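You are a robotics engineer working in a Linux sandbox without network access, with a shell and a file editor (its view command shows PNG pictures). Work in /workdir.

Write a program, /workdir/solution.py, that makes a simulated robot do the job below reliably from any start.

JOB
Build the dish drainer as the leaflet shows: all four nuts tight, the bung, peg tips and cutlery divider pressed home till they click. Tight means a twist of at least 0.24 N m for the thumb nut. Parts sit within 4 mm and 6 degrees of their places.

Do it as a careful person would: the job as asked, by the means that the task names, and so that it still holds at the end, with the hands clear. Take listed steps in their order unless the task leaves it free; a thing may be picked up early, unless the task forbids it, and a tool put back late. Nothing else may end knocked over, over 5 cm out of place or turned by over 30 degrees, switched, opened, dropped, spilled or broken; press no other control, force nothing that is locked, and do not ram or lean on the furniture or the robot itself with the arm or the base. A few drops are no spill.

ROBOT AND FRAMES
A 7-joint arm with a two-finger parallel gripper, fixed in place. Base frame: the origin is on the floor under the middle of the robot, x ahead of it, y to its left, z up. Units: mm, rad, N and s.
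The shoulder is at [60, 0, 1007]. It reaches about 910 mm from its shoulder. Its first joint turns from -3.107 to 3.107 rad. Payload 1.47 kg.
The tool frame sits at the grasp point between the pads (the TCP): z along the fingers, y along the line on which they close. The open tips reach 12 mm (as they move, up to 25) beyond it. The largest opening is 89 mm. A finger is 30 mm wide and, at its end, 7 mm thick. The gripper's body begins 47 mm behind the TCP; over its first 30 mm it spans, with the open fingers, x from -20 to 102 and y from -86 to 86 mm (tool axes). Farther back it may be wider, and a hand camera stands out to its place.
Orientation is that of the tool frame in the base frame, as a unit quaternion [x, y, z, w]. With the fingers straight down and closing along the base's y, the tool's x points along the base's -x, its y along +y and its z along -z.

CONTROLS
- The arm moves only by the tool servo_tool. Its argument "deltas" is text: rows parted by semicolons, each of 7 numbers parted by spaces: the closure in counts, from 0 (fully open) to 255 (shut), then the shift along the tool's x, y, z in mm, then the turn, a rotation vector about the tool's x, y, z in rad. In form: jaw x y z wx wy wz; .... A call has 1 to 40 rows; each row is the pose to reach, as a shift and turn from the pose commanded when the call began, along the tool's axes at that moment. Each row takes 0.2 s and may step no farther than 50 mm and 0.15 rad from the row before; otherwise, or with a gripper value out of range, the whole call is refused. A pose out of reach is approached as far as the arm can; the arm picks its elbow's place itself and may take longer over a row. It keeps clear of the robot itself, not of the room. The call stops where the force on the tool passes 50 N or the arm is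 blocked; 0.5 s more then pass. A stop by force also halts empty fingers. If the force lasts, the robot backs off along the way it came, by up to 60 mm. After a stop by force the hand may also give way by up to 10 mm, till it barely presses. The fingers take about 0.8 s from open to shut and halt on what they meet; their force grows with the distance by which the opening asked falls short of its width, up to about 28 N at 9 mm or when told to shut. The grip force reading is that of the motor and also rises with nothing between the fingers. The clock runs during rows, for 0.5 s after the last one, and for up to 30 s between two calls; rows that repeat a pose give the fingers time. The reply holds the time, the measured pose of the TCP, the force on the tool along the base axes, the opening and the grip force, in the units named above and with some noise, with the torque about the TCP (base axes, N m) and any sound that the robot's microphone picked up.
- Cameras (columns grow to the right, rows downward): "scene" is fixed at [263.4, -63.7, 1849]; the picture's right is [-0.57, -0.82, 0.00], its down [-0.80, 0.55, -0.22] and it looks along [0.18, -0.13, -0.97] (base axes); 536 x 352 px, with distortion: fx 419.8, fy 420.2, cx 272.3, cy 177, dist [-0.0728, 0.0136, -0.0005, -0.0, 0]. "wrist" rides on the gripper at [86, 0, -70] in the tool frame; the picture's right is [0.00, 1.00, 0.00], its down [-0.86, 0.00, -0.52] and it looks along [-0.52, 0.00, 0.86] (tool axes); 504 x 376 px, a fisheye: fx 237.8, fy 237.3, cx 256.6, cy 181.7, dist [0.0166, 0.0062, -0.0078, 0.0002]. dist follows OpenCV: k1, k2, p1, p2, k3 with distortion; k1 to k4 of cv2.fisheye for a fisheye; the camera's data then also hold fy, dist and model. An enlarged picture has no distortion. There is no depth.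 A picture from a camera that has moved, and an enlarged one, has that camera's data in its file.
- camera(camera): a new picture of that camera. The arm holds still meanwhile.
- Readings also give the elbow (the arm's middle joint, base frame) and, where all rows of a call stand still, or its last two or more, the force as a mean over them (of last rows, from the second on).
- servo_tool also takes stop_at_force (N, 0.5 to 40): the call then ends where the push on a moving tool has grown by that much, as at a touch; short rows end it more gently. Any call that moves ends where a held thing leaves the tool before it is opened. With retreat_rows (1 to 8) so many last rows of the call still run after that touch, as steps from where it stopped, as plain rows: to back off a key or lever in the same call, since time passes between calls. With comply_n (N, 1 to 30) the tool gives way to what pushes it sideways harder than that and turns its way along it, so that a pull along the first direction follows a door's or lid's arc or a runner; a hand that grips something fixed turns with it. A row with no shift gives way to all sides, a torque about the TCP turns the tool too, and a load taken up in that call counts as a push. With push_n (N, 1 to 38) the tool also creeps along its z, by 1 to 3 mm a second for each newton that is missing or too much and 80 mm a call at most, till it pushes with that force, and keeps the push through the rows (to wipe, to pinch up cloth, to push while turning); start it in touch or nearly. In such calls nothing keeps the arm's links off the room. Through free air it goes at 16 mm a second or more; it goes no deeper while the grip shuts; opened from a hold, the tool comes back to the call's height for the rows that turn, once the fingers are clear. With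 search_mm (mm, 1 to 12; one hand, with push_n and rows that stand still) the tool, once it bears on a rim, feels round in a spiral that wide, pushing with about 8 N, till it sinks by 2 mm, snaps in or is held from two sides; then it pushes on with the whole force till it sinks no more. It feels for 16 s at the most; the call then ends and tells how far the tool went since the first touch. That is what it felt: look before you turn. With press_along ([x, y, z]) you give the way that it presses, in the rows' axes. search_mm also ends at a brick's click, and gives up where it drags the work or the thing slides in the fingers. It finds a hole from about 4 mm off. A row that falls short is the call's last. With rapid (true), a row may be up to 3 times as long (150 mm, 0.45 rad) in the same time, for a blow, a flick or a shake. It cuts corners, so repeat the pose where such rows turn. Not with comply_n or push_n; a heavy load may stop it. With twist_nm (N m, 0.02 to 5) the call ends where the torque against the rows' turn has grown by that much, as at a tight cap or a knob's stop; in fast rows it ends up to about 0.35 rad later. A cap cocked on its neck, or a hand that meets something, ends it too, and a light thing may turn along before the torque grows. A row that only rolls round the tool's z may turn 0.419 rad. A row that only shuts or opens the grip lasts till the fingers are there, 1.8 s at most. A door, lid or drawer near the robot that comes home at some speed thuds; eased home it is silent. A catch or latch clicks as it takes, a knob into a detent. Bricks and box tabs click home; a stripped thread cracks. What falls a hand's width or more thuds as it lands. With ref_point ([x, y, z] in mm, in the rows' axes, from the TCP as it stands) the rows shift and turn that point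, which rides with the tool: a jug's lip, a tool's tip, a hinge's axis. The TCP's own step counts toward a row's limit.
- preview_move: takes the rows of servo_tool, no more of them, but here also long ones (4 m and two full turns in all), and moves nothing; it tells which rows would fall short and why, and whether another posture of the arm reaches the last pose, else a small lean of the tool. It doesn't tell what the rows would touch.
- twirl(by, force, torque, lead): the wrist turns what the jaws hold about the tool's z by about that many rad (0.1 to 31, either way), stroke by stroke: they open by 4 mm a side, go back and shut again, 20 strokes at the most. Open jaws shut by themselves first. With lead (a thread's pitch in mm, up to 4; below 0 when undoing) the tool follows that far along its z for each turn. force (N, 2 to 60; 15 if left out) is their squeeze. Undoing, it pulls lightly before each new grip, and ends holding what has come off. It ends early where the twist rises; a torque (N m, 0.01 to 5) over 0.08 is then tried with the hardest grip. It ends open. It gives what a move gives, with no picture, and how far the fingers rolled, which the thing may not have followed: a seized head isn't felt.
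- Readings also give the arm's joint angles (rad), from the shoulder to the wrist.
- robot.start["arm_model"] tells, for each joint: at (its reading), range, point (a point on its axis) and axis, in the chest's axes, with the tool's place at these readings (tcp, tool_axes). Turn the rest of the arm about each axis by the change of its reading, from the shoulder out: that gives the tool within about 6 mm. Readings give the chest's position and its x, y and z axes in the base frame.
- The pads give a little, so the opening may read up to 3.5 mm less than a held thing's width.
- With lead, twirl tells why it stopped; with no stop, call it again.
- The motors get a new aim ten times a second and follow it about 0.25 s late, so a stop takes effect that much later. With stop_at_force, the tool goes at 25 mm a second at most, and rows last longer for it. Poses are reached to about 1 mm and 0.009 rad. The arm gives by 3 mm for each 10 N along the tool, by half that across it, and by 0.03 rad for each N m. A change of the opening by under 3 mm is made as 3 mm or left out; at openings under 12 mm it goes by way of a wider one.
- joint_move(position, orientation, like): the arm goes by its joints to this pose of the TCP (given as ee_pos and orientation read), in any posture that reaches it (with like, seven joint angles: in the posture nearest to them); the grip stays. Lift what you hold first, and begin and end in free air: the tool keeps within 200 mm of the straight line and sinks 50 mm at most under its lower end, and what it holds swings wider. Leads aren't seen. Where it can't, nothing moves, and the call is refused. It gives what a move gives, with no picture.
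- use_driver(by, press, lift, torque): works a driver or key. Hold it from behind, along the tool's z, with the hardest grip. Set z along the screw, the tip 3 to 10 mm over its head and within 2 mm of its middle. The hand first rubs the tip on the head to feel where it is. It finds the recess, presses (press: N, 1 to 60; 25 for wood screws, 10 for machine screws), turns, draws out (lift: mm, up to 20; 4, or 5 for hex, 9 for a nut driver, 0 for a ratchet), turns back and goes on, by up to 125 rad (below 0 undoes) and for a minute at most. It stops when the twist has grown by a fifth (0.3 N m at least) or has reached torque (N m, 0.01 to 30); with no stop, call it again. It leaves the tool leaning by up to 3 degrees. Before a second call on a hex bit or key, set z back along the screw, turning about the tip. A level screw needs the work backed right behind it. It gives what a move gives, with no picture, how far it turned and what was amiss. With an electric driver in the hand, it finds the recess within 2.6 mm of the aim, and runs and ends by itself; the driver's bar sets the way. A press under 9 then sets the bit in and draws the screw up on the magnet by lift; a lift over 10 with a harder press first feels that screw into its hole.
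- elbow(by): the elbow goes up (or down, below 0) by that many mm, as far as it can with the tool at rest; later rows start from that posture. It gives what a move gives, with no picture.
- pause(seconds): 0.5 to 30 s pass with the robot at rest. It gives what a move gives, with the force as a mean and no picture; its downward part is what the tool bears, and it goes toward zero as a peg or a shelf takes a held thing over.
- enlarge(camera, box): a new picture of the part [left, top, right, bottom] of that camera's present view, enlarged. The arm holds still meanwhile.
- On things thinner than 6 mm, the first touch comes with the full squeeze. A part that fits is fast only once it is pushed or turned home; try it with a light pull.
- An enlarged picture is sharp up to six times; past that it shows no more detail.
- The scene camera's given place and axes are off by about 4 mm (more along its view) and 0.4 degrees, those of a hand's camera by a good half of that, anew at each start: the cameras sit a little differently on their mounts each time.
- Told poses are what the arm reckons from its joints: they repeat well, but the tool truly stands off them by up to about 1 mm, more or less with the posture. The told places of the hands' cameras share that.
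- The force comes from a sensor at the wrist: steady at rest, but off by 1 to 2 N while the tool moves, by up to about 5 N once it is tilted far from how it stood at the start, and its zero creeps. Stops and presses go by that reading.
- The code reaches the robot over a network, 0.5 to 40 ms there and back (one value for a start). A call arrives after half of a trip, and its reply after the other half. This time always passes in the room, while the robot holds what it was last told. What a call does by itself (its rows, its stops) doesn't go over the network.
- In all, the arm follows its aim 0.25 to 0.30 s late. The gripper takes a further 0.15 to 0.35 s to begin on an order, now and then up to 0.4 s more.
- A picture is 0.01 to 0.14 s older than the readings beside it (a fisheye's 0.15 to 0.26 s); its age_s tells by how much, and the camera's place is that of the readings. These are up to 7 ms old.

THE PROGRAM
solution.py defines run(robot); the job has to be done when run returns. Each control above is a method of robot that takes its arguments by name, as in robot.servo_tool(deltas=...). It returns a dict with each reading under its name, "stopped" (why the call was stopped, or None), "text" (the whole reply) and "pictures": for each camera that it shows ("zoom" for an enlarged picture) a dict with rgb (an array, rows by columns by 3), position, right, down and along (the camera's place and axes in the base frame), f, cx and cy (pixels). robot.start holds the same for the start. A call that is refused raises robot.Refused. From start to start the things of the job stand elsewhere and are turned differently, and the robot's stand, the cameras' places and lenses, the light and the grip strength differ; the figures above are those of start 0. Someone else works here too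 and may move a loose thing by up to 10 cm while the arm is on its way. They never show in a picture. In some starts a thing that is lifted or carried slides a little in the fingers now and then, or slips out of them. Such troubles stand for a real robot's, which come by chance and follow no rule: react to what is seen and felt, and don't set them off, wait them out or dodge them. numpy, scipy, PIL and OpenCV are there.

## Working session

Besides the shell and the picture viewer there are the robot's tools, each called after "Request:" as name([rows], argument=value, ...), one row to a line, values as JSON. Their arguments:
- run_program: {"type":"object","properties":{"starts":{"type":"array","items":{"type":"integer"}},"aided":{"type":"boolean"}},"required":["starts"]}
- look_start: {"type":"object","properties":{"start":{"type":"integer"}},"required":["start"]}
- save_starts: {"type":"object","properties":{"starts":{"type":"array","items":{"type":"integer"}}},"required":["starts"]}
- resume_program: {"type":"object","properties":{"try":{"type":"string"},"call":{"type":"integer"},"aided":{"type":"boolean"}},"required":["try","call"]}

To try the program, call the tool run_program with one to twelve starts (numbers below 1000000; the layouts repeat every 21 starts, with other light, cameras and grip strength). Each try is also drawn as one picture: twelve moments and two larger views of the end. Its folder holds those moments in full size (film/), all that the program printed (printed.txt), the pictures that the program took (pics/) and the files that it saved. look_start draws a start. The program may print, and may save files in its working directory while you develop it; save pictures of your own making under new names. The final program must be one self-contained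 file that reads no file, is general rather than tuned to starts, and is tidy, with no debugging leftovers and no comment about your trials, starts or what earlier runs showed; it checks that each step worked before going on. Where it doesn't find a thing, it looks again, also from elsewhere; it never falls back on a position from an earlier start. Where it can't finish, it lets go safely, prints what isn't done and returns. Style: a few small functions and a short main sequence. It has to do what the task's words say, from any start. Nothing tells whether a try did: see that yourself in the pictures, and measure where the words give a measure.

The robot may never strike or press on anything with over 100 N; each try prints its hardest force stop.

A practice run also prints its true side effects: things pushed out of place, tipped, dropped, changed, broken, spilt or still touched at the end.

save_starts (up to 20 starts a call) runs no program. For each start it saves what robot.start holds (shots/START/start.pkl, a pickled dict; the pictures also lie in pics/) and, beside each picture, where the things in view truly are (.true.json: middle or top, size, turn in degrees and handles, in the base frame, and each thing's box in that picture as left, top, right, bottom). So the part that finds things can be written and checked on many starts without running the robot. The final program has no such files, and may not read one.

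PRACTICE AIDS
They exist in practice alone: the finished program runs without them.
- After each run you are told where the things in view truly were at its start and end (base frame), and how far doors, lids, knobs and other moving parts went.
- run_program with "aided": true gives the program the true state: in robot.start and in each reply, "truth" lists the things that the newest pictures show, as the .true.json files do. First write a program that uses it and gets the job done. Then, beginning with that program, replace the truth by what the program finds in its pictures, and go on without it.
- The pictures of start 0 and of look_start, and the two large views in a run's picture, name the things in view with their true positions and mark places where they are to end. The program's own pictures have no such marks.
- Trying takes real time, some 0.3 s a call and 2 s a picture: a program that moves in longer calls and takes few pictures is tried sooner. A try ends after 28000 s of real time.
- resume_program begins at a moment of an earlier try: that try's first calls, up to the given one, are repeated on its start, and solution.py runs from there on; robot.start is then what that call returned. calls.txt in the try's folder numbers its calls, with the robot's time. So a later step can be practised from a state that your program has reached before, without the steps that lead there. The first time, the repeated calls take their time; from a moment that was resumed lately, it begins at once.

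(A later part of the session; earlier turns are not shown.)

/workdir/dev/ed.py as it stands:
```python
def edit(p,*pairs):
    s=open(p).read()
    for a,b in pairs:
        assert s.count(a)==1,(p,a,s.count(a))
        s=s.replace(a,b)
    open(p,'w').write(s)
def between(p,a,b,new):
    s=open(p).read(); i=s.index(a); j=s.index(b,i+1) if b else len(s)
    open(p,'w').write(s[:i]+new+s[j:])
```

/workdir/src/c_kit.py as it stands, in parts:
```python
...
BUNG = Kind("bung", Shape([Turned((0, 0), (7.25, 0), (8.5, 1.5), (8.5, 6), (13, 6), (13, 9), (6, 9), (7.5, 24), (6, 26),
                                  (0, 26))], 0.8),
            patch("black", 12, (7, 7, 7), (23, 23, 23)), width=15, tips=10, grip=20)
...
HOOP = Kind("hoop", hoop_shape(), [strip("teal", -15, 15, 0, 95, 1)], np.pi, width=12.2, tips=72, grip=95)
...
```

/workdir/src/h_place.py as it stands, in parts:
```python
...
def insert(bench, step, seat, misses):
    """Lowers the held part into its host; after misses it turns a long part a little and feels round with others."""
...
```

```bash
cd /workdir; cat src/f*.py
```

```text
# ---------------------------------------------------------------- what stands on the table

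SAFE = 125.0  # over this height nothing stands but the leaflet and the built pegs
COLUMN = np.vstack([circle(100, SHOULDER[2] + z, 15, SHOULDER[:2])[0] for z in range(-260, 100, 20)])


@dataclass(eq=False)
class Thing:
    kind: Kind
    pose: np.ndarray
    fallen: bool = False  # it does not stand as it was laid out
    doubt: float = 0.0  # grows with each attempt to take it

    @property
    def cloud(self):
        return apply(self.pose, self.kind.shape.cloud)

    @property
    def solids(self):
        return self.kind.shape.placed(self.pose)

    def overlies(self, pose):
        """Whether a pose lies within its footprint."""
        footprint = cv2.convexHull(self.cloud[:, :2].astype(np.float32))
        return cv2.pointPolygonTest(footprint, tuple(float(value) for value in pose[:2, 3]), True) > -4


class Room:
    """The points that the arm must keep off, over a table at some level."""

    def __init__(self, points, level):
        self.tree, self.points, self.level = cKDTree(points), np.vstack([points, COLUMN]), level

    def gaps(self, tool, blocks):
        """How far (up to 30 mm) each block in the tool's frame, and lastly the forearm, is from the points."""
        middle = apply(tool, (0, 0, -60))
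        near = apply(inv(tool), self.points[np.linalg.norm(self.points[:, :2] - middle[:2], axis=1) < 190])
        flange, wrist = wrist_of(tool)
        links = np.r_[[apply(tool, (0, 0, -170)), flange],
                      wrist + np.outer((0, 70, 140, 210), unit(SHOULDER + 200 * UP - wrist))]
        forearm = min(self.tree.query(links)[0].min(), links[:, 2].min() - self.level) - 55
        return np.array([block.distance(near).min(initial=30) for block in blocks] + [min(forearm, 30)])

    def headroom(self, tool, blocks):
        """How far the lowest of some blocks in the tool's frame is over the table."""
        return tool[2, 3] - self.level + min(np.minimum(block.low * tool[2, :3], block.high * tool[2, :3]).sum()
                                             for block in blocks)

    def effort(self, tool, width):
        """How awkward a pose of the hand is; infinite if it cannot be taken."""
        if tool[2, 2] > 0.05 or abs(tool[2, 0]) > 0.9 or not 152 < stretch(tool) < 646 or recline(tool) > 0.68:
            return np.inf
        polar, needed, blocks = to_polar(tool), stretch(tool), hand_blocks(width) + [CAMERA]
        if abs(polar[3]) > 2.6 or self.headroom(tool, blocks) < 1:
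            return np.inf
        gaps = self.gaps(tool, blocks)
        if gaps.min() < 0.5:
            return np.inf
        crowding = (np.r_[1, 2, 6, 1, 2, 6, 10, 10, 20] / (gaps + 1)).sum()
        strain = max(needed - 605, 175 - needed, 0) / 20
        slant = np.linalg.norm(polar[4:])
        return crowding + strain + 4 * slant + 2 * slant ** 4 + 0.15 * abs(polar[3])


class Bench:
    """The arm, and all that it knows to be on the table."""

    def __init__(self, robot):
        self.arm = Arm(robot)
        self.level = SHOULDER[2] - 270
        self.base = self.holder = self.leaflet = None
        self.loose, self.built = [], []  # built things have their poses in the base's frame
        self.held = None  # with its pose in the tool's frame
        self.places = []  # the parts that have been taken, as they stood
        self.lost = None  # where a missing part was last
        self.sweeps = itertools.cycle([(480, 380, 4), (640, 310, 6), (300, 310, 6)])  # radius, height, pictures
        self.bumps = []  # points at which the fingers met something unseen

    def things(self, *but):
        fitted = [Thing(part.kind, self.base.pose @ part.pose) for part in self.built if part not in but]
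        return [thing for thing in [self.base, self.holder, self.leaflet] + self.loose + fitted
                if thing and thing not in but]

    def room(self, *but):
        return Room(np.vstack([thing.cloud for thing in self.things(*but)] + self.bumps + [SHOULDER]), self.level)

    def carried(self):
        return [Thing(self.held.kind, self.arm.tool @ self.held.pose)] if self.held else []

    def covers(self, *but):
        """The solids that can stand between the camera and some things."""
        return [solid for thing in self.things(*but) + self.carried() for solid in thing.solids]

    def lacking(self, kind):
        """How many parts of a kind are not accounted for."""
        known = sum(thing.kind is kind for thing in self.things() + self.carried())
        return sum(step.kind is kind for step in PLAN) - known

    def check_hold(self):
        """If the held part is gone, it is to be looked for first under the hand."""
        if self.held and self.arm.width < self.held.kind.width - 6:
            kind, self.lost, self.held = self.held.kind, self.arm.tool @ self.held.pose, None
            self.loose += [Thing(kind, place.pose, doubt=-10) for place in self.places[-1:]
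                           if apart(self.lost, place.pose) < 30]
            raise Trouble(f"the {kind.name} slipped out of the fingers")

    def travel(self, goal, width=None):
        """Takes the hand to a pose, as high as it must go to clear what is in its way."""
        arm, room = self.arm, self.room()
        blocks = hand_blocks(arm.width if width is None else max(width, arm.width)) + [CAMERA]
        if self.held:
            blocks.append(Block(self.held.cloud.min(0), self.held.cloud.max(0)))
        start = arm.aim
        for height in np.arange(self.level + SAFE + 25, self.level + 460, 20):
            a, b = (within_reach(shift(z=max(height - pose[2, 3], 0)) @ pose, 635) for pose in (start, goal))
            across = arc(a, b, arm.joints[6])
            if all(room.headroom(pose, blocks) > SAFE - 2 and room.gaps(pose, blocks).min() > 24
                   for pose in [a] + across):
                break
        done = a[2, 3] < start[2, 3] + 1 or arm.move(a, 14 if self.held else 40)
        if done:
            if width is not None:
                arm.aim_jaw(width)
            done = arm.follow(across + descent(b[2, 3], goal))
        if not done:
            arm.rest()
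        self.check_hold()
        if not done and differ(goal, arm.tool, 4, 0.03):
            raise Trouble("the arm did not get to its goal")
        if 0.6 < abs(arm.joints[2]) < 1.5:
            arm.call("elbow", by=200)

    def unwind(self):
        """Brings the upper arm back in line with the hand, high over the table, if it has drifted round."""
        arm = self.arm
        if abs(arm.joints[2]) > 0.8:
            azimuth, wrist = to_polar(arm.aim)[[0, 3]]
            self.travel(from_polar([azimuth, 460, self.level + 310, np.clip(wrist, -2, 2), 0, 0, 0]))
            arm.call("joint_move", position=arm.now["ee_pos"], orientation=arm.now["orientation"],
                     like=[azimuth, -0.07, 0, 1.88, 0, 1.33, float(np.clip(wrist, -2, 2))])


# ---------------------------------------------------------------- finding things

def overhead(bench, azimuth, radius, height):
    """A picture down on the table, with the TCP this high over it."""
    pitch = np.clip((radius - 260) / 400, 0, 0.5)
    pose = from_polar([azimuth, max(radius, 260), bench.level + height, 0, 0, pitch, 0])
    bench.travel(within_reach(pose), None if bench.held else WIDEST)
    return bench.arm.look()


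def beside(bench, pose, side, height):
    azimuth, radius = to_polar(pose)[:2]
    return overhead(bench, azimuth + side / radius, radius - 0.37 * height, height)


def around(bench, pose):
    """Two pictures of a place, from either side of it."""
    return [beside(bench, pose, side, 300) for side in (-70, 70)]


def sweep(bench):
    """Pictures of the whole table, from other places each time."""
    radius, height, count = next(bench.sweeps)
    azimuths = 0.15 + np.linspace(-0.175, 0.175, count) * (count + 2)
    order = 1 if bearing(bench.arm.tool[:3, 3]) < 0.15 else -1
    return [overhead(bench, azimuth, radius, height) for azimuth in azimuths[::order]]


def table_middle(bench):
    return np.r_[SHOULDER[:2] + (350, 0), bench.level]


def take_stock(bench, views, middle, radius):
    """Brings the parts on the table up to date with some views; gives those that were not in their places."""
    standing = [part for part in bench.loose if part.kind in LOOSE and not part.fallen]
    views = [view.behind(bench.covers(*standing)) for view in views]
    field, gone = Survey(views, np.r_[middle[:2], bench.level], radius), []
    for kind in LOOSE:
        known = [part for part in standing if part.kind is kind]
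        shown = [part for part in known if np.abs(part.cloud - middle)[:, :2].max() < radius - 30
                 and any(view.behind(bench.covers(part)).shows(part.cloud, 15).mean() > 0.85 for view in views)]
        found = field.find(kind, len(known) + bench.lacking(kind) + 1) if shown or bench.lacking(kind) else []
        for part in known:
            same = [i for i, pose in enumerate(found) if apart(pose, part.pose) < 16]
            if same:
                part.pose = found.pop(same[0])
            elif part in shown:
                bench.loose.remove(part)
                gone.append(part)
        larger = [part for part in bench.loose if part.kind in LOOSE[:LOOSE.index(kind)]]
        found = [pose for pose in found if not any(part.overlies(pose) for part in larger)]
        bench.loose += [Thing(kind, pose) for pose in found[:bench.lacking(kind)]]
    return gone


def survey(bench):
    """Finds the base, the leaflet, the holder and the loose parts."""
    views = []
    for _ in range(3):
        views += sweep(bench)
        whole = Survey(views, table_middle(bench), 800)
        bases, holders = whole.find(BASE), whole.find(HOLDER)
        if bases and holders:
            break
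    else:
        raise Trouble("the base or the holder is not to be seen")
    bench.base = Thing(BASE, bases[0])
    facing = bearing(bases[0][:3, 3]) - np.pi / 2 + np.arange(-1, 1, 0.05)
    leaflets = Survey(views, bases[0][:3, 3], 480).find(LEAFLET, yaws=facing)
    bench.leaflet = Thing(LEAFLET, leaflets[0]) if leaflets else None
    turned = [holders[0] @ turn(z=k * np.pi / 2) for k in range(4)]
    bench.holder = Thing(HOLDER, max(turned, key=lambda pose: sum(
        match(views, kind.shape, pose @ slot) for kind, slot in SLOTS)))
    bench.loose = [Thing(kind, bench.holder.pose @ slot) for kind, slot in SLOTS]
    take_stock(bench, views, table_middle(bench), 800)


def crossed(views, kind, guess):
    """A guess slid over the first of two views and then along its sight, to suit the second; with its score."""
    score, pose = slide(views[0], kind.shape, guess, 22 + kind.size / 2.5, np.eye(3)[:2])
    more, pose = slide(views[1], kind.shape, pose, 25, unit(pose[None, :3, 3] - views[0].eye))
    return score + more, pose


def any_poses(views, kind, point, level):
    """Likely poses of a part near a point, however it lies; first those that account for most edges."""
    small = [view.reduced(min(30 / (kind.size * view.scale(point)), 1)) for view in views]
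    starts, found = [], []
    for tilt in np.arange(8 if kind.long else 13) * np.pi / 12:
        guesses = [kind.resting(shift(*point) @ turn(z=yaw) @ turn(x=tilt) @ inv(kind.middle), level)
                   for yaw in np.arange(0, 2 * np.pi, 0.16 / max(np.sin(tilt), kind.long, 0.01))]
        slid = [crossed(small, kind, guess) for guess in guesses]
        best = max(slid, key=first)[1]
        starts += [best, max(slid, key=lambda entry: entry[0] - entry[1][:3, 0] @ best[:3, 0])[1]]
    for pose in starts:
        for pictures in (small, views):
            pose = refine(pictures, kind.shape, pose, pose, (8, 8, 8, 0.2, 0.2, 0.2), pose @ kind.middle)
            pose = max(pose, kind.resting(pose, level), key=lambda pose: pose[2, 3])
        score = np.mean([fit([view], kind.shape, pose, (2, 2, 0, 0, 0, 0), 2.5, shift(*point))[0] for view in views])
        if score > 0.58:
            found.append(((score - 0.4) * len(seen_outline(views[0], kind.shape, pose)[0]), pose))
    return [pose for _, pose in sorted(found, key=first, reverse=True)]


def coloured(view, part):
    """Whether a view shows a part's colour where the part is thought to be."""
    pixels = view.project(part.cloud[view.shows(part.cloud)]).round().astype(int)
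    hits = tones_of(view)[pixels[:, 1], pixels[:, 0]] == list(PALETTE).index(part.kind.tone)
    return part.kind is HOOP or hits.sum() > 0.33 * len(hits)


def examine(bench, kind, spot):
    """The part that is near a spot, from close looks on two sides; None if there is none."""
    level = bench.level + (FLOOR if bench.base.overlies(spot) else HOLDER.top if bench.holder.overlies(spot) else 0)
    point, views = np.r_[spot[:2, 3], level + 10], []
    for side in (-85, 85):
        whole = beside(bench, spot, side, 170)
        views.append(bench.arm.zoom(point[None], kind.size + 30).behind(bench.covers()))
    known = [part.pose @ kind.middle for part in bench.things() if part.kind is kind]
    poses = [pose for pose in any_poses(views, kind, point, level)
             if all(apart(pose @ kind.middle, other) > 14 for other in known)]
    if not poses or not coloured(whole, Thing(kind, poses[0])):
        return None
    pose = poses[0]
    if lean(pose) > 0.2 or (kind in LOOSE and pose[2, 3] > bench.level + 5):
        return Thing(kind, pose, fallen=True)
    return Thing(kind, kind.resting(upright(pose, 0), bench.level) if kind in LOOSE else pose)


def search(bench, kind):
    """Looks for a missing part, standing or fallen: round where it was last, or else all over the table."""
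    near, bench.lost = bench.lost, None
    views = sweep(bench) if near is None else around(bench, near)
    take_stock(bench, views, table_middle(bench), 800)
    if not bench.lacking(kind):
        return
    alike = [thing for thing in bench.things() if thing.kind.tone == kind.tone or thing is bench.leaflet]
    covers = [(solid, at) for thing in alike for solid, at in thing.solids if not isinstance(solid, Wire)]
    spots = Survey([view.behind(covers) for view in views], table_middle(bench), 800).patches(kind)
    spots = [spot for spot in spots if not any(thing.overlies(spot) for thing in alike)]
    for spot in sorted(spots, key=lambda spot: apart(spot, bench.base.pose if near is None else near))[:5]:
        part = examine(bench, kind, spot)
        if part:
            return bench.loose.append(part)


def relocate(bench, fixture, pose):
    """Sets the base or the holder at a pose, level on the table, with what stands in it."""
    pose = shift(*pose[:2, 3], bench.level) @ turn(z=heading(pose))
    for part in bench.loose:
        if fixture is bench.holder and fixture.overlies(part.pose):
            part.pose = pose @ inv(fixture.pose) @ part.pose
    fixture.pose = pose


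def sight_fixture(bench, fixture, view):
    """Corrects the pose of the base or the holder from a view; False if it is not there."""
    score, pose = fit([view.behind(bench.covers(fixture))], fixture.kind.shape, fixture.pose,
                      (8, 8, 2, 0.004, 0.004, 0.03), 10)
    if score > 0.45:
        relocate(bench, fixture, pose)
    return score > 0.45


def refind(bench, fixture):
    """Finds the base or the holder after it has been moved."""
    views = [view.behind(solid for thing in bench.carried() for solid in thing.solids)
             for view in around(bench, fixture.pose)]
    for pose in Survey(views, fixture.pose[:3, 3], 320).find(fixture.kind):
        spin = wrap(heading(pose) - heading(fixture.pose), fixture.kind.period)
        relocate(bench, fixture, shift(*pose[:3, 3]) @ turn(z=heading(fixture.pose) + spin))
        return
    raise Trouble(f"the {fixture.kind.name} is not to be seen")


def calibrate(bench):
    """Finds how the camera sits on the hand, from views of the base on all sides and a touch on its floor."""
    arm, base = bench.arm, bench.base
    marks = BASE.shape.cloud[::25]
    sights = []
    bench.unwind()
    for wrist in (2.4, 0.8, -0.8, -2.4):
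        polar = to_polar(base.pose @ shift(z=SAFE + 25) @ downward(0))
        bench.travel(from_polar(np.r_[polar[:3], wrist, 0, 0, 0]) @ shift(-35), 0)
        view = arm.look()
        score, pose = fit([view], BASE.shape, base.pose, (20, 20, 10, 0.02, 0.02, 0.1), 14)
        if score < 0.45:
            raise Trouble("the base is not where it was seen")
        seen = marks[view.shows(apply(pose, marks))]
        sights.append((view, seen, view.project(apply(pose, seen))))

    def misfit(x):
        pose = shift(*x[:3]) @ base.pose @ turn(z=x[3])
        gaps = [view.project(apply(view.pose @ inv(from_twist(x[4:])) @ inv(view.pose) @ pose, seen)) - pixels
                for view, seen, pixels in sights]
        return np.r_[np.concatenate(gaps).ravel(), x[4:] / (3, 3, 3, 0.005, 0.005, 0.005)]

    x = least_squares(misfit, np.zeros(10)).x
    if np.std(misfit(x)) > 1:
        raise Trouble("the views of the base do not agree")
    base.pose = shift(*x[:3]) @ base.pose @ turn(z=x[3])
    spot = frame(arm.tool[:3, :3], apply(base.pose, (-50, -10, FLOOR + tips_beyond(0))))
    arm.move(shift(z=22) @ spot)
    if arm.move(shift(z=-22) @ spot, 1.5, stop_at_force=4):
        raise Trouble("the fingers did not meet the floor of the base")
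    arm.rest()
    error = arm.tool[2, 3] - spot[2, 3]
    if abs(error) > 17:
        raise Trouble("the floor of the base is not where it was seen")
    arm.mount = shift(z=-error) @ arm.mount @ from_twist(x[4:])
    bench.level = base.pose[2, 3] + error
    rise = shift(z=bench.level - bench.holder.pose[2, 3])
    for thing in bench.things(base):
        thing.pose = rise @ thing.pose
    base.pose[2, 3] = bench.level
```

```bash
cd /workdir; cat src/g*.py src/h*.py
```

```text
# ---------------------------------------------------------------- picking

PITCHES = (0, 0.15, 0.3, 0.45, 0.6, 0.75, 0.9, 1.05, -0.15, -0.3, -0.45, -0.55)
YAWS = np.arange(24) * np.pi / 12


def opening(kind):
    return min(kind.width + {HOOP: 7, RAIL: 8, BUNG: 22}.get(kind, 16), WIDEST)


def pinch(kind, yaw, pitch, roll=0.0):
    """The tool's pose for a grip over the origin, with the lowest corner of the fingers at its height."""
    aside = 0 if kind.long else np.clip(25 * pitch, -8, 8)
    height = (15 - abs(aside)) * abs(np.sin(pitch)) + 7 * np.cos(pitch) + (kind.width / 2 + 7) * abs(roll)
    return shift(z=height) @ downward(yaw, pitch, roll) @ shift(aside, 0, 7 - tips_beyond(kind.width))


def grasps(part):
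    """The tool poses, in the frame of a part's stance, at which it can be gripped, each with its drawback."""
    kind = part.kind
    rolls = (0, -0.12, 0.12, -0.24, 0.24) if kind is HOOP else (0,)
    if not part.fallen:
        spots = {RAIL: [(0, 0, 0), (-40, 0, 3), (40, 0, 3)], HOOP: [(0, 0, 0), (0, 12, 2)]}.get(kind, [(0, 0, 0)])
        return [(drawback, shift(x, 0, kind.tips + z) @ pinch(kind, yaw, pitch, roll)) for x, z, drawback in spots
                for yaw in YAWS[::12 if kind.long else 1] for pitch in PITCHES for roll in rolls]
    axis, heights = part.pose[:3, 0 if kind.long else 2], part.cloud[:, 2]
    x, y, z = apply(part.pose, (0, 0, kind.grip))
    spot = inv(part.pose) @ shift(x, y, max(heights.min() + 1.5, z - 9, min(heights.max() - 45, z)))
    yaws = np.arctan2(axis[1], axis[0]) + YAWS[::1 if abs(axis[2]) > 0.97 else 12]
    return [(0, spot @ pinch(kind, yaw, pitch, roll)) for yaw in yaws for pitch in PITCHES for roll in rolls[:3]]


def stance(part):
    """The pose that a part takes between the fingers; in the holder it may lean a little."""
    return part.pose if part.fallen else upright(part.pose, part.kind.tips + 20)


def best_seat(kind, seat, grasp, room, period):
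    """The least effort with which a part can be set in a seat, and the seat turned to suit."""
    seats = [frame(turn(z=yaw)[:3, :3] @ seat[:3, :3], seat[:3, 3]) for yaw in YAWS[::int(period / 0.26) or 1]]
    return min(((room.effort(seat @ grasp, kind.width + 7), seat) for seat in seats), key=first)


def best_rest(bench, kind, grasp, room):
    """The least effort with which a part can be put down where one has stood, and its pose there. If the hand
    cannot lean far enough, a squat part is left to settle, and one that is upside down is laid on its side."""
    across = turn(z=np.pi / 2 - np.arctan2(grasp[1, 1], grasp[0, 1]))
    tilts = [(10, 0.3)] * int(kind.top < 30) + [(30, np.pi / 2)] * int(grasp[2, 2] > 0.3)
    lies = [(drawback, turn(y=way * tilt) @ across) for drawback, tilt in tilts for way in (1, -1) if not kind.long]
    lies += [(0, SAME), (100, frame((downward(0) @ inv(grasp))[:3, :3], 0))]
    options = [(np.inf, None)]
    for place, (drawback, lie) in itertools.product(bench.places, lies):
        rest = kind.resting(upright(place.pose, 0) @ lie, place.pose[2, 3])
        gap = max(2 - room.headroom(rest @ grasp, hand_blocks(kind.width + 7)), 0)  # the fingers are down first
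        if gap < 12 and (place.kind is RAIL or place.kind is kind and (kind in LOOSE or lie is SAME)):
            cost, rest = best_seat(kind, shift(z=gap) @ rest, grasp, room, np.pi * kind.long)
            points = apply(rest, kind.shape.cloud)
            if room.tree.query(points[points[:, 2] > points[:, 2].mean()])[0].min() > 6:
                topples = kind is HOOP and place.kind is RAIL and lie is SAME
                options.append((cost + drawback + 2 * gap + 150 * topples, shift(z=-gap) @ rest))
    return min(options, key=first)


def onward(bench, part, seat, grasp, room):
    """The least effort with which a part goes on from a grasp; a fallen one may be put down once more."""
    direct = best_seat(part.kind, seat, grasp, room, part.kind.period)[0]
    return min(direct, 30 + best_rest(bench, part.kind, grasp, room)[0]) if part.fallen else direct


def best_grasp(bench, part, seat):
    """The effort and the grasp that suit both a part's place and its seat."""
    kind, room = part.kind, bench.room(part)
    options = sorted(((drawback + room.effort(stance(part) @ grasp, opening(kind)), grasp)
                      for drawback, grasp in grasps(part)), key=first)
    best, later = (np.inf, None), {}
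    for cost, grasp in options:
        if cost < best[0]:
            key = tuple((grasp.ravel() if kind.period else grasp[2, :3]).round(1))
            if key not in later:
                later[key] = onward(bench, part, seat, grasp, room)
            best = min(best, (cost + later[key], grasp), key=first)
    return best[0] + part.doubt - 200 * part.fallen, best[1]


def forget(bench, part):
    bench.loose.remove(part)
    bench.lost = part.pose


def choose(bench, step):
    """The part that is to be taken for a step, and its grasp."""
    seat = bench.base.pose @ step.seat
    options = [best_grasp(bench, part, seat) + (part,) for part in bench.loose if part.kind is step.kind]
    if not options:
        raise Trouble(f"no {step.kind.name} is to be seen")
    cost, grasp, part = min(options, key=first)
    part.doubt += 0.5
    if cost == np.inf or part.doubt > 4:
        forget(bench, part)
        raise Trouble(f"the {step.kind.name} is out of reach or hemmed in")
    return part, grasp


def review(bench, part):
    """Looks down on a part and its surroundings, and finds again what has been moved."""
    view = bench.arm.look()
    if part.kind not in LOOSE and not part.fallen and bench.holder.overlies(part.pose):
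        if not sight_fixture(bench, bench.holder, view):
            refind(bench, bench.holder)
    for gone in take_stock(bench, [view], part.pose[:3, 3], 240):
        if bench.lacking(gone.kind):
            bench.lost = gone.pose
            search(bench, gone.kind)


def sight(bench, part):
    """Looks closely at a loose part and corrects its pose; False if it is not there."""
    kind, arm = part.kind, bench.arm
    view = arm.look() if kind is RAIL else arm.zoom(part.cloud[part.cloud[:, 2] > part.cloud[:, 2].max() - 45], 16)
    spread = {HOOP: (1.5, 1.5, 0, 0.1, 0.005, 0.02), PEG: (1.5, 1.5, 0, 0.02, 0.02, 0)}.get(
        kind, (10, 10, 0, 0, 0, 0.05 * bool(kind.period)))
    about = part.pose
    if part.fallen:
        spread, about = (5, 5, 0.5, 0.03, 0.03, 0.1), shift(*part.cloud.mean(0))
    guesses = [part.pose @ turn(x=angle) for angle in (np.arange(-3, 4) * 0.05 if kind is HOOP else (0,))]
    score, pose = fit([view.behind(bench.covers(part))], kind.shape, part.pose, spread, 8, about, guesses)
    there = score > (0.45 if part.fallen else 0.55)
    if there:
        part.pose = pose
    return there


def clearing(part):
    """How far the fingers must rise from their grip to be clear of a part."""
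    return np.ptp(part.cloud[:, 2]).clip(max=45) + 10 if part.fallen else part.kind.top - part.kind.tips + 10


def approach(bench, step):
    """Brings the open hand round a part for a step, in a grasp that also suits its seat."""
    kind, arm = step.kind, bench.arm
    part, grasp = choose(bench, step)
    height = max(SAFE - kind.tips * (not part.fallen), clearing(part) + 25)
    bench.travel(within_reach(shift(z=height) @ part.pose @ grasp, 635), opening(kind))
    review(bench, part)
    part, grasp = choose(bench, step)
    over = clearing(part)
    bench.travel(shift(z=over) @ stance(part) @ grasp, opening(kind))
    if not sight(bench, part):
        forget(bench, part)
        bench.loose += filter(None, [examine(bench, kind, part.pose @ shift(z=kind.grip))])
        raise Trouble(f"the {kind.name} is not as it was")
    arm.settle(shift(z=over - 5) @ stance(part) @ grasp)
    if arm.halted or not arm.lift(5 - over, 5, stop_at_force=8):
        bench.bumps.append(apply(arm.fingertips, np.outer((1, -1), (0, arm.width / 2 + 6, 0))))
        raise Trouble(f"the fingers met something on their way to the {kind.name}")
    return part


def centred(kind, pose):
    """The pose, in the tool's frame, into which the shutting fingers push a part."""
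    axis, point = pose[:3, 0 if kind.long else 2], apply(pose, (0, 0, kind.grip))
    return shift(point[0], 0, point[2]) @ turn(*np.cross(axis, unit(axis * (1, 0, 1)))) @ shift(*-point) @ pose


def fetch(bench, step):
    """Takes a part for a step and lifts it clear."""
    kind, arm = step.kind, bench.arm
    if bench.lacking(kind):
        search(bench, kind)
    part = approach(bench, step)
    arm.grip(0)
    if not kind.width - 5 < arm.width < opening(kind) - 4:
        arm.grip(opening(kind))
        raise Trouble(f"the fingers missed the {kind.name}")
    bench.loose.remove(part)
    bench.places += [part] * (not part.fallen)
    bench.held = Thing(kind, centred(kind, inv(arm.tool) @ part.pose))
    arm.lift(24, 8)
    bench.check_hold()


def squeezed(held, width):
    """The shape of a soft part in the fingers."""
    across = held.pose[1, :3]
    pressed = frame(np.eye(3) - max(1 - (width + 0.3) / held.kind.width, 0) * np.outer(across, across), 0)
    return Shape(held.kind.shape.placed(pressed), held.kind.shape.step)


def sight_held(bench):
    """Looks at the part in the fingers and corrects its pose, also after it has slid or swung."""
    held, arm = bench.held, bench.arm
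    arm.rest()
    bench.check_hold()
    kind, expected = held.kind, arm.tool @ held.pose
    shape = squeezed(held, arm.width) if kind is TIP else kind.shape
    views = [arm.look() if kind is RAIL else arm.zoom(apply(expected, kind.shape.cloud), 12)]
    about = shift(*apply(expected, (0, 0, kind.grip))) @ downward(heading(arm.tool))
    plane, roll = about[:3, [0, 2]].T, 0.1 if kind is HOOP else 0.008
    swings = itertools.product(np.arange(-5, 6) * 0.06 if kind is HOOP else (0,), np.arange(-4, 5) * 0.06)
    guesses = [about @ turn(*swing) @ inv(about) @ expected for swing in swings]
    fits = [fit(views, shape, expected, (0.7, 0.2, 0.3, roll, 0.015, 0.01), 1.5, about, plane=plane),
            fit(views, shape, expected, (0, 0.2, 6, roll, 0.015, 0.01), 14, about, plane=plane[1:]),
            fit(views, shape, expected, (1.5, 0.2, 6, roll, 0.15, 0.01), 14, about, guesses, plane)]
    score, pose = max(((score - 0.04 * freedom, pose) for freedom, (score, pose) in enumerate(fits)), key=first)
    if score > 0.3:
        held.pose = inv(arm.tool) @ pose


# ---------------------------------------------------------------- placing

LEAD, FREE_RUN = 1.25, 18.2  # the nuts' pitch (mm), and how far they spin before they near the rail (rad)
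TIGHT, TIGHT_ENOUGH = 0.33, 0.28  # N m


class Missed(Trouble):
    """The held part did not find its way in."""


def bring(bench, step):
    """Carries the held part over its place on the base; gives its seat, turned to suit the hand."""
    held, base = bench.held, bench.base
    for _ in range(3):
        cost, seat = best_seat(step.kind, base.pose @ step.seat, inv(held.pose), bench.room(), step.kind.period)
        if cost == np.inf:
            set_down(bench)
            raise Trouble(f"the {step.kind.name} does not go in as it is held")
        local = inv(base.pose) @ seat
        height = max([step.entry + 22] + [part.cloud[:, 2].max() - local[2, 3] + 22 for part in bench.built])
        bench.travel(within_reach(shift(z=height) @ seat @ inv(held.pose), 635))
        if sight_fixture(bench, base, bench.arm.look()):
            return base.pose @ local
        refind(bench, base)
    raise Trouble("the base does not show clearly")


def sight_seat(bench, step, seat):
    """The pose of a seat, from a close look at what the part goes onto."""
    if step.host is None:
        return seat
    rim = step.host.cloud[step.host.cloud[:, 2] > step.entry - 6]
    view = bench.arm.zoom(apply(seat, rim[np.abs(rim[:, :2]).max(1) < 60]), 8).behind(bench.carried()[0].solids)
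    sway = 0.02 * (step.kind is TIP)
    score, pose = fit([view], step.host, seat, (3, 3, 0, sway, sway, 0.01 * (step.kind is HOOP)), 5 if sway else 3)
    if score < 0.3:
        raise Trouble(f"the seat of the {step.kind.name} does not show clearly")
    return upright(pose, step.entry)


def line_up(bench, step, seat):
    """Looks at the held part and at its seat from just above it; gives the seat as seen."""
    held, arm = bench.held, bench.arm
    hover = shift(z=step.entry + 20) @ seat @ inv(held.pose)
    back = -24 * to_polar(hover)[5] * unit(hover[:3, 0] * (1, 1, 0))
    arm.follow(descent(arm.aim[2, 3], shift(*back) @ hover))
    before = held.pose
    sight_held(bench)
    if differ(before, held.pose, 5, 0.05):
        raise Trouble(f"the {step.kind.name} has moved in the fingers")
    return sight_seat(bench, step, seat)


def on_both_studs(arm):
    """Lowers a rail over the ends of its studs; False if one of them bears it up."""
    before = np.array(arm.now["torque"])
    return arm.lift(-8, 2, stop_at_force=6) and abs((arm.now["torque"] - before) @ arm.tool[:3, 1]) < 0.13


def insert(bench, step, seat, misses):
    """Lowers the held part into its host; after misses it turns a long part a little and feels round with others."""
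    kind, arm = step.kind, bench.arm
    goal = seat @ turn(z=0.009 * kind.long * (0, 0, 1, -1)[misses % 4]) @ inv(bench.held.pose)
    caught = step.entry - {RAIL: 5, HOOP: 2 if misses else 5}.get(kind, 1.2)  # below this the chamfers lead it

    def height():
        return arm.tool[2, 3] - goal[2, 3]

    arm.settle(shift(z=step.entry + 4) @ goal)
    if kind is not RAIL or on_both_studs(arm):
        arm.lift(-height() - 8, 2, stop_at_force=6)
        if step.entered < height() < caught:
            arm.lift(-height() - 8, 2, stop_at_force=14)
        elif height() > step.entered and misses and not kind.long:
            arm.rows([np.zeros(6)] * 3, push_n=10, search_mm=4, press_along=list(-arm.tool[2, :3]))
    bench.check_hold()
    if not -6 < height() < step.entered:
        drawn_out = arm.lift(step.entry + 10 - height(), 3, stop_at_force=12 if height() > step.entry - 5 else 7)
        bench.check_hold()
        if drawn_out or height() > step.entry - 5:
            raise Missed(f"the {kind.name} did not go in")


def press(arm, force, depth):
    """Pushes straight down until there is a click, the force is reached or the hand has sunk this deep."""
    start, zero = arm.tool[:3, 3], np.array(arm.now["force"])
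    heard, push = len(arm.sounds), np.zeros(3)
    while len(arm.sounds) == heard and push[2] < force and arm.tool[2, 3] > start[2] - depth:
        across = 0.7 * (start - arm.tool[:3, 3] + 0.25 * push)[:2]
        if not arm.move(shift(*across, -np.clip(0.5 * (force + 3 - push[2]), 2, 7)) @ arm.aim, 3):
            break
        push = arm.now["force"] - zero
    arm.move(frame(arm.aim[:3, :3], np.r_[start[:2], arm.tool[2, 3]]), 10)


def release(bench):
    kind, bench.held = bench.held.kind, None
    bench.arm.grip(min(bench.arm.width + 11.5, opening(kind)))


def step_back(arm, kind):
    if abs(arm.tool[2, 1]) > 0.3:
        arm.move(arm.aim @ shift(z=-30), 15)
    arm.lift(kind.top - kind.tips + 18, 15)


def press_from_above(bench, part, pose, force):
    """Presses a part that stands at a pose in its seat with the shut fingertips."""
    arm, room = bench.arm, bench.room(part)
    head = shift(*apply(pose, (0, 0, part.kind.top)))
    tools = [head @ downward(yaw, pitch) @ shift(z=-tips_beyond(0))
             for yaw in heading(pose) + np.arange(12) * np.pi / 6 for pitch in (0, 0.15, 0.3)]
    tool = min(tools, key=lambda pose: room.effort(pose, 0))
    bench.travel(shift(z=45) @ tool, 0)
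    arm.settle(shift(z=12) @ tool)
    arm.lift(-20, 2, stop_at_force=4)
    press(arm, force, 8 if part.kind in CLICKING else 30)
    arm.lift(30, 15)


def free_sweep(bench, part, tool):
    """The range of the wrist's turn, about its present one, in which the hand clears everything."""
    polar, room = to_polar(tool), bench.room(part)
    blocks = [block for block in hand_blocks(part.kind.width + 11) + [CAMERA] if block.high[2] < 0]
    ends = []
    for way in (-0.1, 0.1):
        end = polar[3]
        while abs(end + way) < 2.5 or way * end < 0:
            if room.gaps(from_polar(np.r_[polar[:3], end + way, 0, 0, 0]), blocks).min() < 6:
                break
            end += way
        ends.append(end)
    return ends


def final_twist(arm, zero):
    """Turns the gripped nut in small steps; gives the greatest twist that it took."""
    most = 0.0
    for k in range(24):
        arm.roll(0.036)
        most = max(most, arm.now["torque"][2] - zero)
        if most > TIGHT or (k > 7 and most < 0.1):
            break
    return most


def tighten(bench, part, seat):
    """Spins a nut down its stud, stroke by stroke, and turns it until the twist shows it tight; False if not."""
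    arm, spun, snug, twist = bench.arm, 0.0, False, 0.0
    arm.move(shift(*seat[:3, 3]) @ shift(z=NUT.tips + 4 + tips_beyond(NUT.width)) @ downward(heading(arm.aim)))
    low, high = free_sweep(bench, part, arm.aim)
    for _ in range(30):
        back = low - to_polar(arm.aim)[3]
        arm.roll(max(back, -1.0) if snug else back)
        if snug:
            arm.rest()
        zero, before = arm.now["torque"][2], to_polar(arm.aim)[3]
        arm.grip(0)
        gripped = arm.width > NUT.width - 5
        if gripped and snug:
            twist = final_twist(arm, zero)
            snug = twist > 0.1
        elif gripped and spun < FREE_RUN - 0.05:
            snug = not arm.roll(min(high - low, FREE_RUN - spun), lead=LEAD, twist_nm=0.2)
        elif gripped:
            snug = not arm.roll(min(high - low, 2.0), 0.05, LEAD * (spun < 22), twist_nm=0.13)
        spun += to_polar(arm.tool)[3] - before
        arm.grip(NUT.width + 11)
        if twist > TIGHT_ENOUGH or not gripped:
            break
    return twist > TIGHT_ENOUGH


def inspect(bench, part):
    """The pose of a part in its seat, as seen from here or else from higher up; None if it is not there."""
    kind, arm, seat = part.kind, bench.arm, bench.base.pose @ part.pose
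    sway = 0.04 if kind in (HOOP, PEG) else 0.015
    spread = (0.4, 0.4, 6, sway, sway, 0.02 * bool(kind.period))
    guesses = [seat @ turn(x=angle) for angle in ((-0.05, 0, 0.05) if kind is HOOP else (0,))]
    for reach in (8, 30):
        view = arm.look() if kind is RAIL else arm.zoom(apply(seat, kind.shape.cloud), 2 + reach)
        score, pose = fit([view.behind(bench.covers(part))], kind.shape, seat, spread, reach, guesses=guesses,
                          plane=np.array([UP, arm.tool[:3, 1]]))
        if score > 0.5:
            return pose
        bench.travel(within_reach(shift(z=50) @ arm.aim, 635))
        if not sight_fixture(bench, bench.base, arm.look()):
            refind(bench, bench.base)
        seat = bench.base.pose @ part.pose
    return None


def secure(bench, part, heard):
    """Sees to it that a part which has been let go in its seat is down, and tight or clicked where it must be."""
    kind, arm, seat = part.kind, bench.arm, bench.base.pose @ part.pose
    tight = kind is not NUT or tighten(bench, part, seat)
    step_back(arm, kind)
    for attempt in range(4):
        pose = inspect(bench, part)
        if pose is None:
            bench.built.remove(part)
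            bench.lost = seat
            raise Trouble(f"the {kind.name} is not in its place")
        down = pose[2, 3] - seat[2, 3] < 3
        if down and tight and (kind not in CLICKING or "snap" in arm.sounds[heard:]):
            return
        if kind is NUT:
            tight = tighten(bench, part, seat)
            step_back(arm, kind)
        elif attempt < 3:
            press_from_above(bench, part, pose, 44 if kind in CLICKING else 20)
    raise Trouble(f"the {kind.name} does not go home")


def place(bench, step, misses):
    """Sets the held part in its seat and lets it go."""
    arm, heard = bench.arm, len(bench.arm.sounds)
    seat = line_up(bench, step, bring(bench, step))
    insert(bench, step, seat, misses)
    if step.kind in CLICKING and "snap" not in arm.sounds[heard:]:
        press(arm, 40, step.entered + 3)
    bench.built.append(Thing(step.kind, inv(bench.base.pose) @ seat))
    release(bench)


def set_down(bench):
    """Puts the held part down in a free place."""
    held, arm = bench.held, bench.arm
    sight_held(bench)
    cost, rest = best_rest(bench, held.kind, inv(held.pose), bench.room())
    if cost == np.inf:
        raise Trouble(f"there is no place for the {held.kind.name} as it is held")
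    bench.travel(shift(z=30) @ rest @ inv(held.pose))
    sight_held(bench)
    arm.settle(shift(z=22) @ rest @ inv(held.pose))
    arm.lift(-32, 2, stop_at_force=4)
    release(bench)
    part = Thing(held.kind, rest, fallen=lean(rest) > 0.35)
    if part.fallen:
        bench.lost = rest @ part.kind.middle
    else:
        part.pose = part.kind.resting(upright(rest, 0), bench.level) if part.kind in LOOSE else rest
        bench.loose.append(part)
    arm.lift(clearing(part) + 8, 15)


# ---------------------------------------------------------------- the job

def prepare(bench):
    for _ in range(3):
        try:
            survey(bench)
            return calibrate(bench)
        except Trouble as trouble:
            print("looking again:", trouble)
    raise Trouble("the table could not be surveyed")


def build(bench, step):
    """Does one step of the leaflet, trying again after a mishap."""
    count, misses, bench.bumps = len(bench.built), 0, []
    for _ in range(20):
        try:
            if len(bench.built) == count:
                bench.unwind()
                if not bench.held:
                    fetch(bench, step)
                if misses == 4 and step.kind in LOOSE:
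                    misses = 0
                    set_down(bench)
                    continue
                heard = len(bench.arm.sounds)
                place(bench, step, misses)
            return secure(bench, bench.built[-1], heard)
        except Trouble as trouble:
            print("trying again:", trouble)
            misses += isinstance(trouble, Missed)
    raise Trouble(f"the {step.kind.name} could not be fitted")


def withdraw(bench):
    """Puts down whatever is held and takes the hand clear."""
    try:
        if bench.held:
            set_down(bench)
        bench.travel(from_polar([bearing(bench.arm.aim[:3, 3]), 400, bench.level + 320, 0, 0, 0, 0]))
    except Trouble as trouble:
        print("the hand is not clear:", trouble)


def run(robot):
    bench, done = Bench(robot), 0
    try:
        prepare(bench)
        for step in PLAN:
            build(bench, step)
            done += 1
    except Trouble as trouble:
        print(f"stopped: {trouble}; not done:", ", ".join(step.kind.name for step in PLAN[done:]))
    withdraw(bench)
```

```bash
cd /workdir; python3 - <<'E'
import sys; sys.path.insert(0,'dev')
from ed import edit
edit('src/f_bench.py', ('''    return part.kind is HOOP or hits.sum() > 0.33 * len(hits)
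''','''    return hits.sum() >= {HOOP: 0, BUNG: 0.65}.get(part.kind, 0.27) * len(hits)
'''))
E
awk 'length>120' src/*.py; dev/mk.sh; cat dev/hooks.py; cat dev/ev.sh; ls runs | tail -20
```

```text
# ======== dev hooks
import pickle, time, os, sys, traceback
np.set_printoptions(precision=2,suppress=True,linewidth=170)
_out=open('out.txt','w'); _n=[0]; _log=[]; _t=[0.]; _calls=[0]
os.makedirs('fits',exist_ok=True)
def P(*x): print('[%d %.0f]'%(_calls[0],_t[0]),*x,file=_out,flush=True)
def _overlay(view,items,text=''):
    im=(255*(view.rgb[:,:,::-1]/255.)**0.7).astype(np.uint8).copy()
    for k,(sh,po) in enumerate(items):
        p,w,_=seen_outline(view,sh,po)
        for u in view.project(apply(po,p)):
            cv2.circle(im,(int(u[0]*16),int(u[1]*16)),8,[(0,0,255),(0,255,255),(255,0,255),(0,255,0)][k%4],-1,cv2.LINE_AA,4)
    cv2.putText(im,text,(3,14),0,0.45,(0,255,255),1)
    return im
def SNAP(view,items=(),text=''):
    _n[0]+=1; cv2.imwrite('fits/%03d.jpg'%_n[0],_overlay(view,items,'%d %s'%(_n[0],text))); return _n[0]
def _name(shape): return next((k for k,v in globals().items() if isinstance(v,Kind) and v.shape is shape),'TIP' if sys._getframe(2).f_code.co_name=='sight_held' else '?')
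_fit=fit
def fit(views,shape,expected,spread,reach,*a,**k):
    t=time.process_time(); score,pose=_fit(views,shape,expected,spread,reach,*a,**k); t=time.process_time()-t
    who=sys._getframe(1).f_code.co_name
    if who not in('<genexpr>','find','<listcomp>'):
        ids=[SNAP(v,[(shape,pose)],'%s %s %.2f'%(who,_name(shape),score)) for v in views]
        P('   fit',who,_name(shape),ids,'%.2f'%score,'at',pose[:3,3],'d',pose[:3,3]-expected[:3,3],np.degrees(to_twist(inv(expected)@pose)[3:]),'%.1fs'%t)
        if DUMP: pickle.dump(([(dict(rgb=v.rgb,focal=v.focal,centre=v.centre,lens=v.lens,pose=v.pose)) for v in views],_name(shape),expected,pose,_last[0]),open('fits/%03d.pkl'%ids[0],'wb'))
    return score,pose
DUMP=True; _last=[None]
class Rec:
    def __init__(s,r): s._r=r; s.start=r.start; s.Refused=r.Refused
    def __getattr__(s,name):
        def f(**k):
            _calls[0]+=1; r=getattr(s._r,name)(**k)
            if 'ee_pos' in r:
                _t[0]=r['t']; _last[0]={a:r[a] for a in('ee_pos','orientation','grip_width')}
                o={a:b for a,b in k.items() if a!='deltas'}
                extra=[l for l in r['text'].split('\n') if l.split(':')[0] not in('t','ee_pos','orientation','force','torque','grip_width','grasp_force','joint angles','elbow','chest position','chest axes',"joints allow a turn about the tool's z of",'mean force','')]
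                d=k.get('deltas','').split(';')
                P('  ',name[:5],*([len(d),' '.join('%.3g'%float(v) for v in d[-1].split())] if d[0] else []),o or '','>',*r['ee_pos'],'F',*r['force'],'T',r['torque'][2],'w',r['grip_width'],'J'+','.join('%.1f'%a for a in r['joint angles']),*extra)
            return r
        return f
def SCENE(robot,point,w=60,text=''):
    p=robot.start['pictures']['scene']; v=View(dict(p,model=None),told_pose(p)); u=v.project(np.array(point,float)); h=w*2/3
    u=np.clip(u,(w/2,h/2),v.size-(w/2,h/2)); z=robot.enlarge(camera='scene',box=[int(a) for a in(u[0]-w/2,u[1]-h/2,u[0]+w/2,u[1]+h/2)])['pictures']['zoom']
    return SNAP(View(z,told_pose(z)),[],text)
_run=run
def run(robot):
    try: _run(Rec(robot))
    except BaseException:
        P(traceback.format_exc()); raise
    finally: P('end')
_KINDS={v.name:v for v in list(globals().values()) if isinstance(v,Kind)}
def SAVE(b,tag):
    T=lambda t:t and (t.kind.name,t.pose)
    pickle.dump(dict(mount=b.arm.mount,told=b.arm.told_mount,lens=b.arm.lens,jaw=b.arm.jaw,aim=b.arm.aim,level=b.level,base=T(b.base),holder=T(b.holder),leaflet=T(b.leaflet),held=T(b.held),
        loose=[T(t) for t in b.loose],built=[T(t) for t in b.built],places=[T(t) for t in b.places],call=_calls[0],scene=_scene[0]),open('state_%d.pkl'%_calls[0],'wb')); P('STATE',tag)
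_scene=[None]
def LOAD(robot,path):
    d=pickle.load(open(path,'rb')); robot.start=dict(robot.start,pictures=dict(wrist=d['lens'],scene=d['scene'])); b=Bench(robot); a=b.arm; _scene[0]=d['scene']
    T=lambda t:t and Thing(_KINDS[t[0]],t[1])
    a.mount,a.told_mount,a.jaw,a.aim,a.still=d['mount'],d['told'],d['jaw'],d['aim'],False; b.level=d['level']; b.places=[T(t) for t in d.get('places',[])]; _calls[0]=d['call']
    b.base,b.holder,b.leaflet,b.held=T(d['base']),T(d['holder']),T(d['leaflet']),T(d['held']); b.loose=[T(t) for t in d['loose']]; b.built=[T(t) for t in d['built']]
    return b
_run2=run
def run(robot):
    _scene[0]=robot.start.get('pictures',{}).get('scene'); _run2(robot)

def print(*x,**k):
    if k: __builtins__['print'](*x,**k) if isinstance(__builtins__,dict) else __builtins__.print(*x,**k)
    else: P('PRINT',*x); sys.stdout.write(' '.join(map(str,x))+'\n')
_B=[None]
def _wrap(name,after=None):
    f=globals()[name]
    def g(*a,**k):
        t=time.process_time()
        if name=='build': SAVE(a[0],'step %d %s'%(PLAN.index(a[1]),a[1].kind.name))
        r=f(*a,**k)
        if after: after(r,time.process_time()-t,*a)
        return r
    globals()[name]=g
def _stock(r,t,b,views,*a):
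    P('   stock gone',[(g.kind.name,g.pose[:2,3].round().tolist()) for g in r],'lack',[k.name for k in LOOSE if b.lacking(k)],[SNAP(v,[(p.kind.shape,p.pose) for p in b.things() if p.kind in LOOSE or p.kind in(LEAFLET,HOLDER)],'stock') for v in views],'%.1fs'%t)
def _insert(r,t,b,step,seat,*a):
    e=to_twist(inv(seat)@b.arm.tool@b.held.pose); P('   inserted',step.kind.name,e[:3],np.degrees(e[3:]))
_wrap('build'); _wrap('take_stock',_stock); _wrap('insert',_insert)
_wrap('choose',lambda r,t,*a:P('   chose',r[0].kind.name,r[0].pose[:3,3].round(),'polar',to_polar(r[0].pose@r[1])[[1,3,4,5]],'at',r[1][:3,3].round(),'%.1fs'%t))
_wrap('examine',lambda r,t,b,k,spot:P('   EXAMINE',k.name,spot[:2,3].round(),r and (r.pose[:3,3].round(1),'lean %.0f'%np.degrees(lean(r.pose)),r.fallen),'%.1fs'%t,_exam[0]))
_any=any_poses
def any_poses(views,kind,point,level):
    found=_any(views,kind,point,level); po=found[0] if found else shift(*point); sc=match(views,kind.shape,po); _exam[0]=('%.2f'%sc,[SNAP(v,[(kind.shape,po)],'examine %.2f'%sc) for v in views])
    pickle.dump(([dict(rgb=v.rgb,focal=v.focal,centre=v.centre,lens=v.lens,pose=v.pose) for v in views],kind.name.upper(),shift(*point),po,_last[0]),open('fits/%03d.pkl'%_exam[0][1][0],'wb'))
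    return found
_col=coloured
def coloured(view,part):
    pixels = view.project(part.cloud[view.shows(part.cloud)]).round().astype(int)
    P('   COLOUR %s %.2f of %d'%(part.kind.name,(tones_of(view)[pixels[:, 1], pixels[:, 0]] == list(PALETTE).index(part.kind.tone)).sum()/max(len(pixels),1),len(pixels)))
    return _col(view,part)
_exam=[None]
_wrap('best_rest',lambda r,t,*a:sys._getframe(2).f_code.co_name=='set_down' and P('   REST %.1f'%r[0],r[1][:3,3].round(),'lean %.0f'%np.degrees(lean(r[1])),'polar',to_polar(r[1]@a[2])[[1,3,4,5]]))
_wrap('final_twist',lambda r,t,*a:P('   TWIST %.2f'%r))
_wrap('calibrate',lambda r,t,b:P('   CAL level %.1f'%b.level,to_twist(inv(b.arm.told_mount)@b.arm.mount)*[1,1,1,57,57,57],'leaflet',b.leaflet and b.leaflet.pose[:2,3]))
#!/bin/bash
# compact event list of a run
grep -E 'PRINT|DROP|DONE|FAILED|EXAMINE|REST|COLOUR|TWIST|end$|Error' /workdir/runs/$1/out.txt | sed -e 's/trying again: //' -e 's/array//' -e 's/PRINT//' -e 's/  */ /g' | awk '/EXAMINE.*None.*0\.[0-4]/{n++; next} {if(n)print "   ("n" None)"; n=0; print}' | cut -c1-115
021_start16
022_start1
022_start10
022_start11
022_start16
022_start17
022_start19
022_start2
022_start20
022_start3
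022_start5
022_start7
022_start9
023_start20
024_start20
025_start21
025_start23
025_start26
025_start33
026_start20
```

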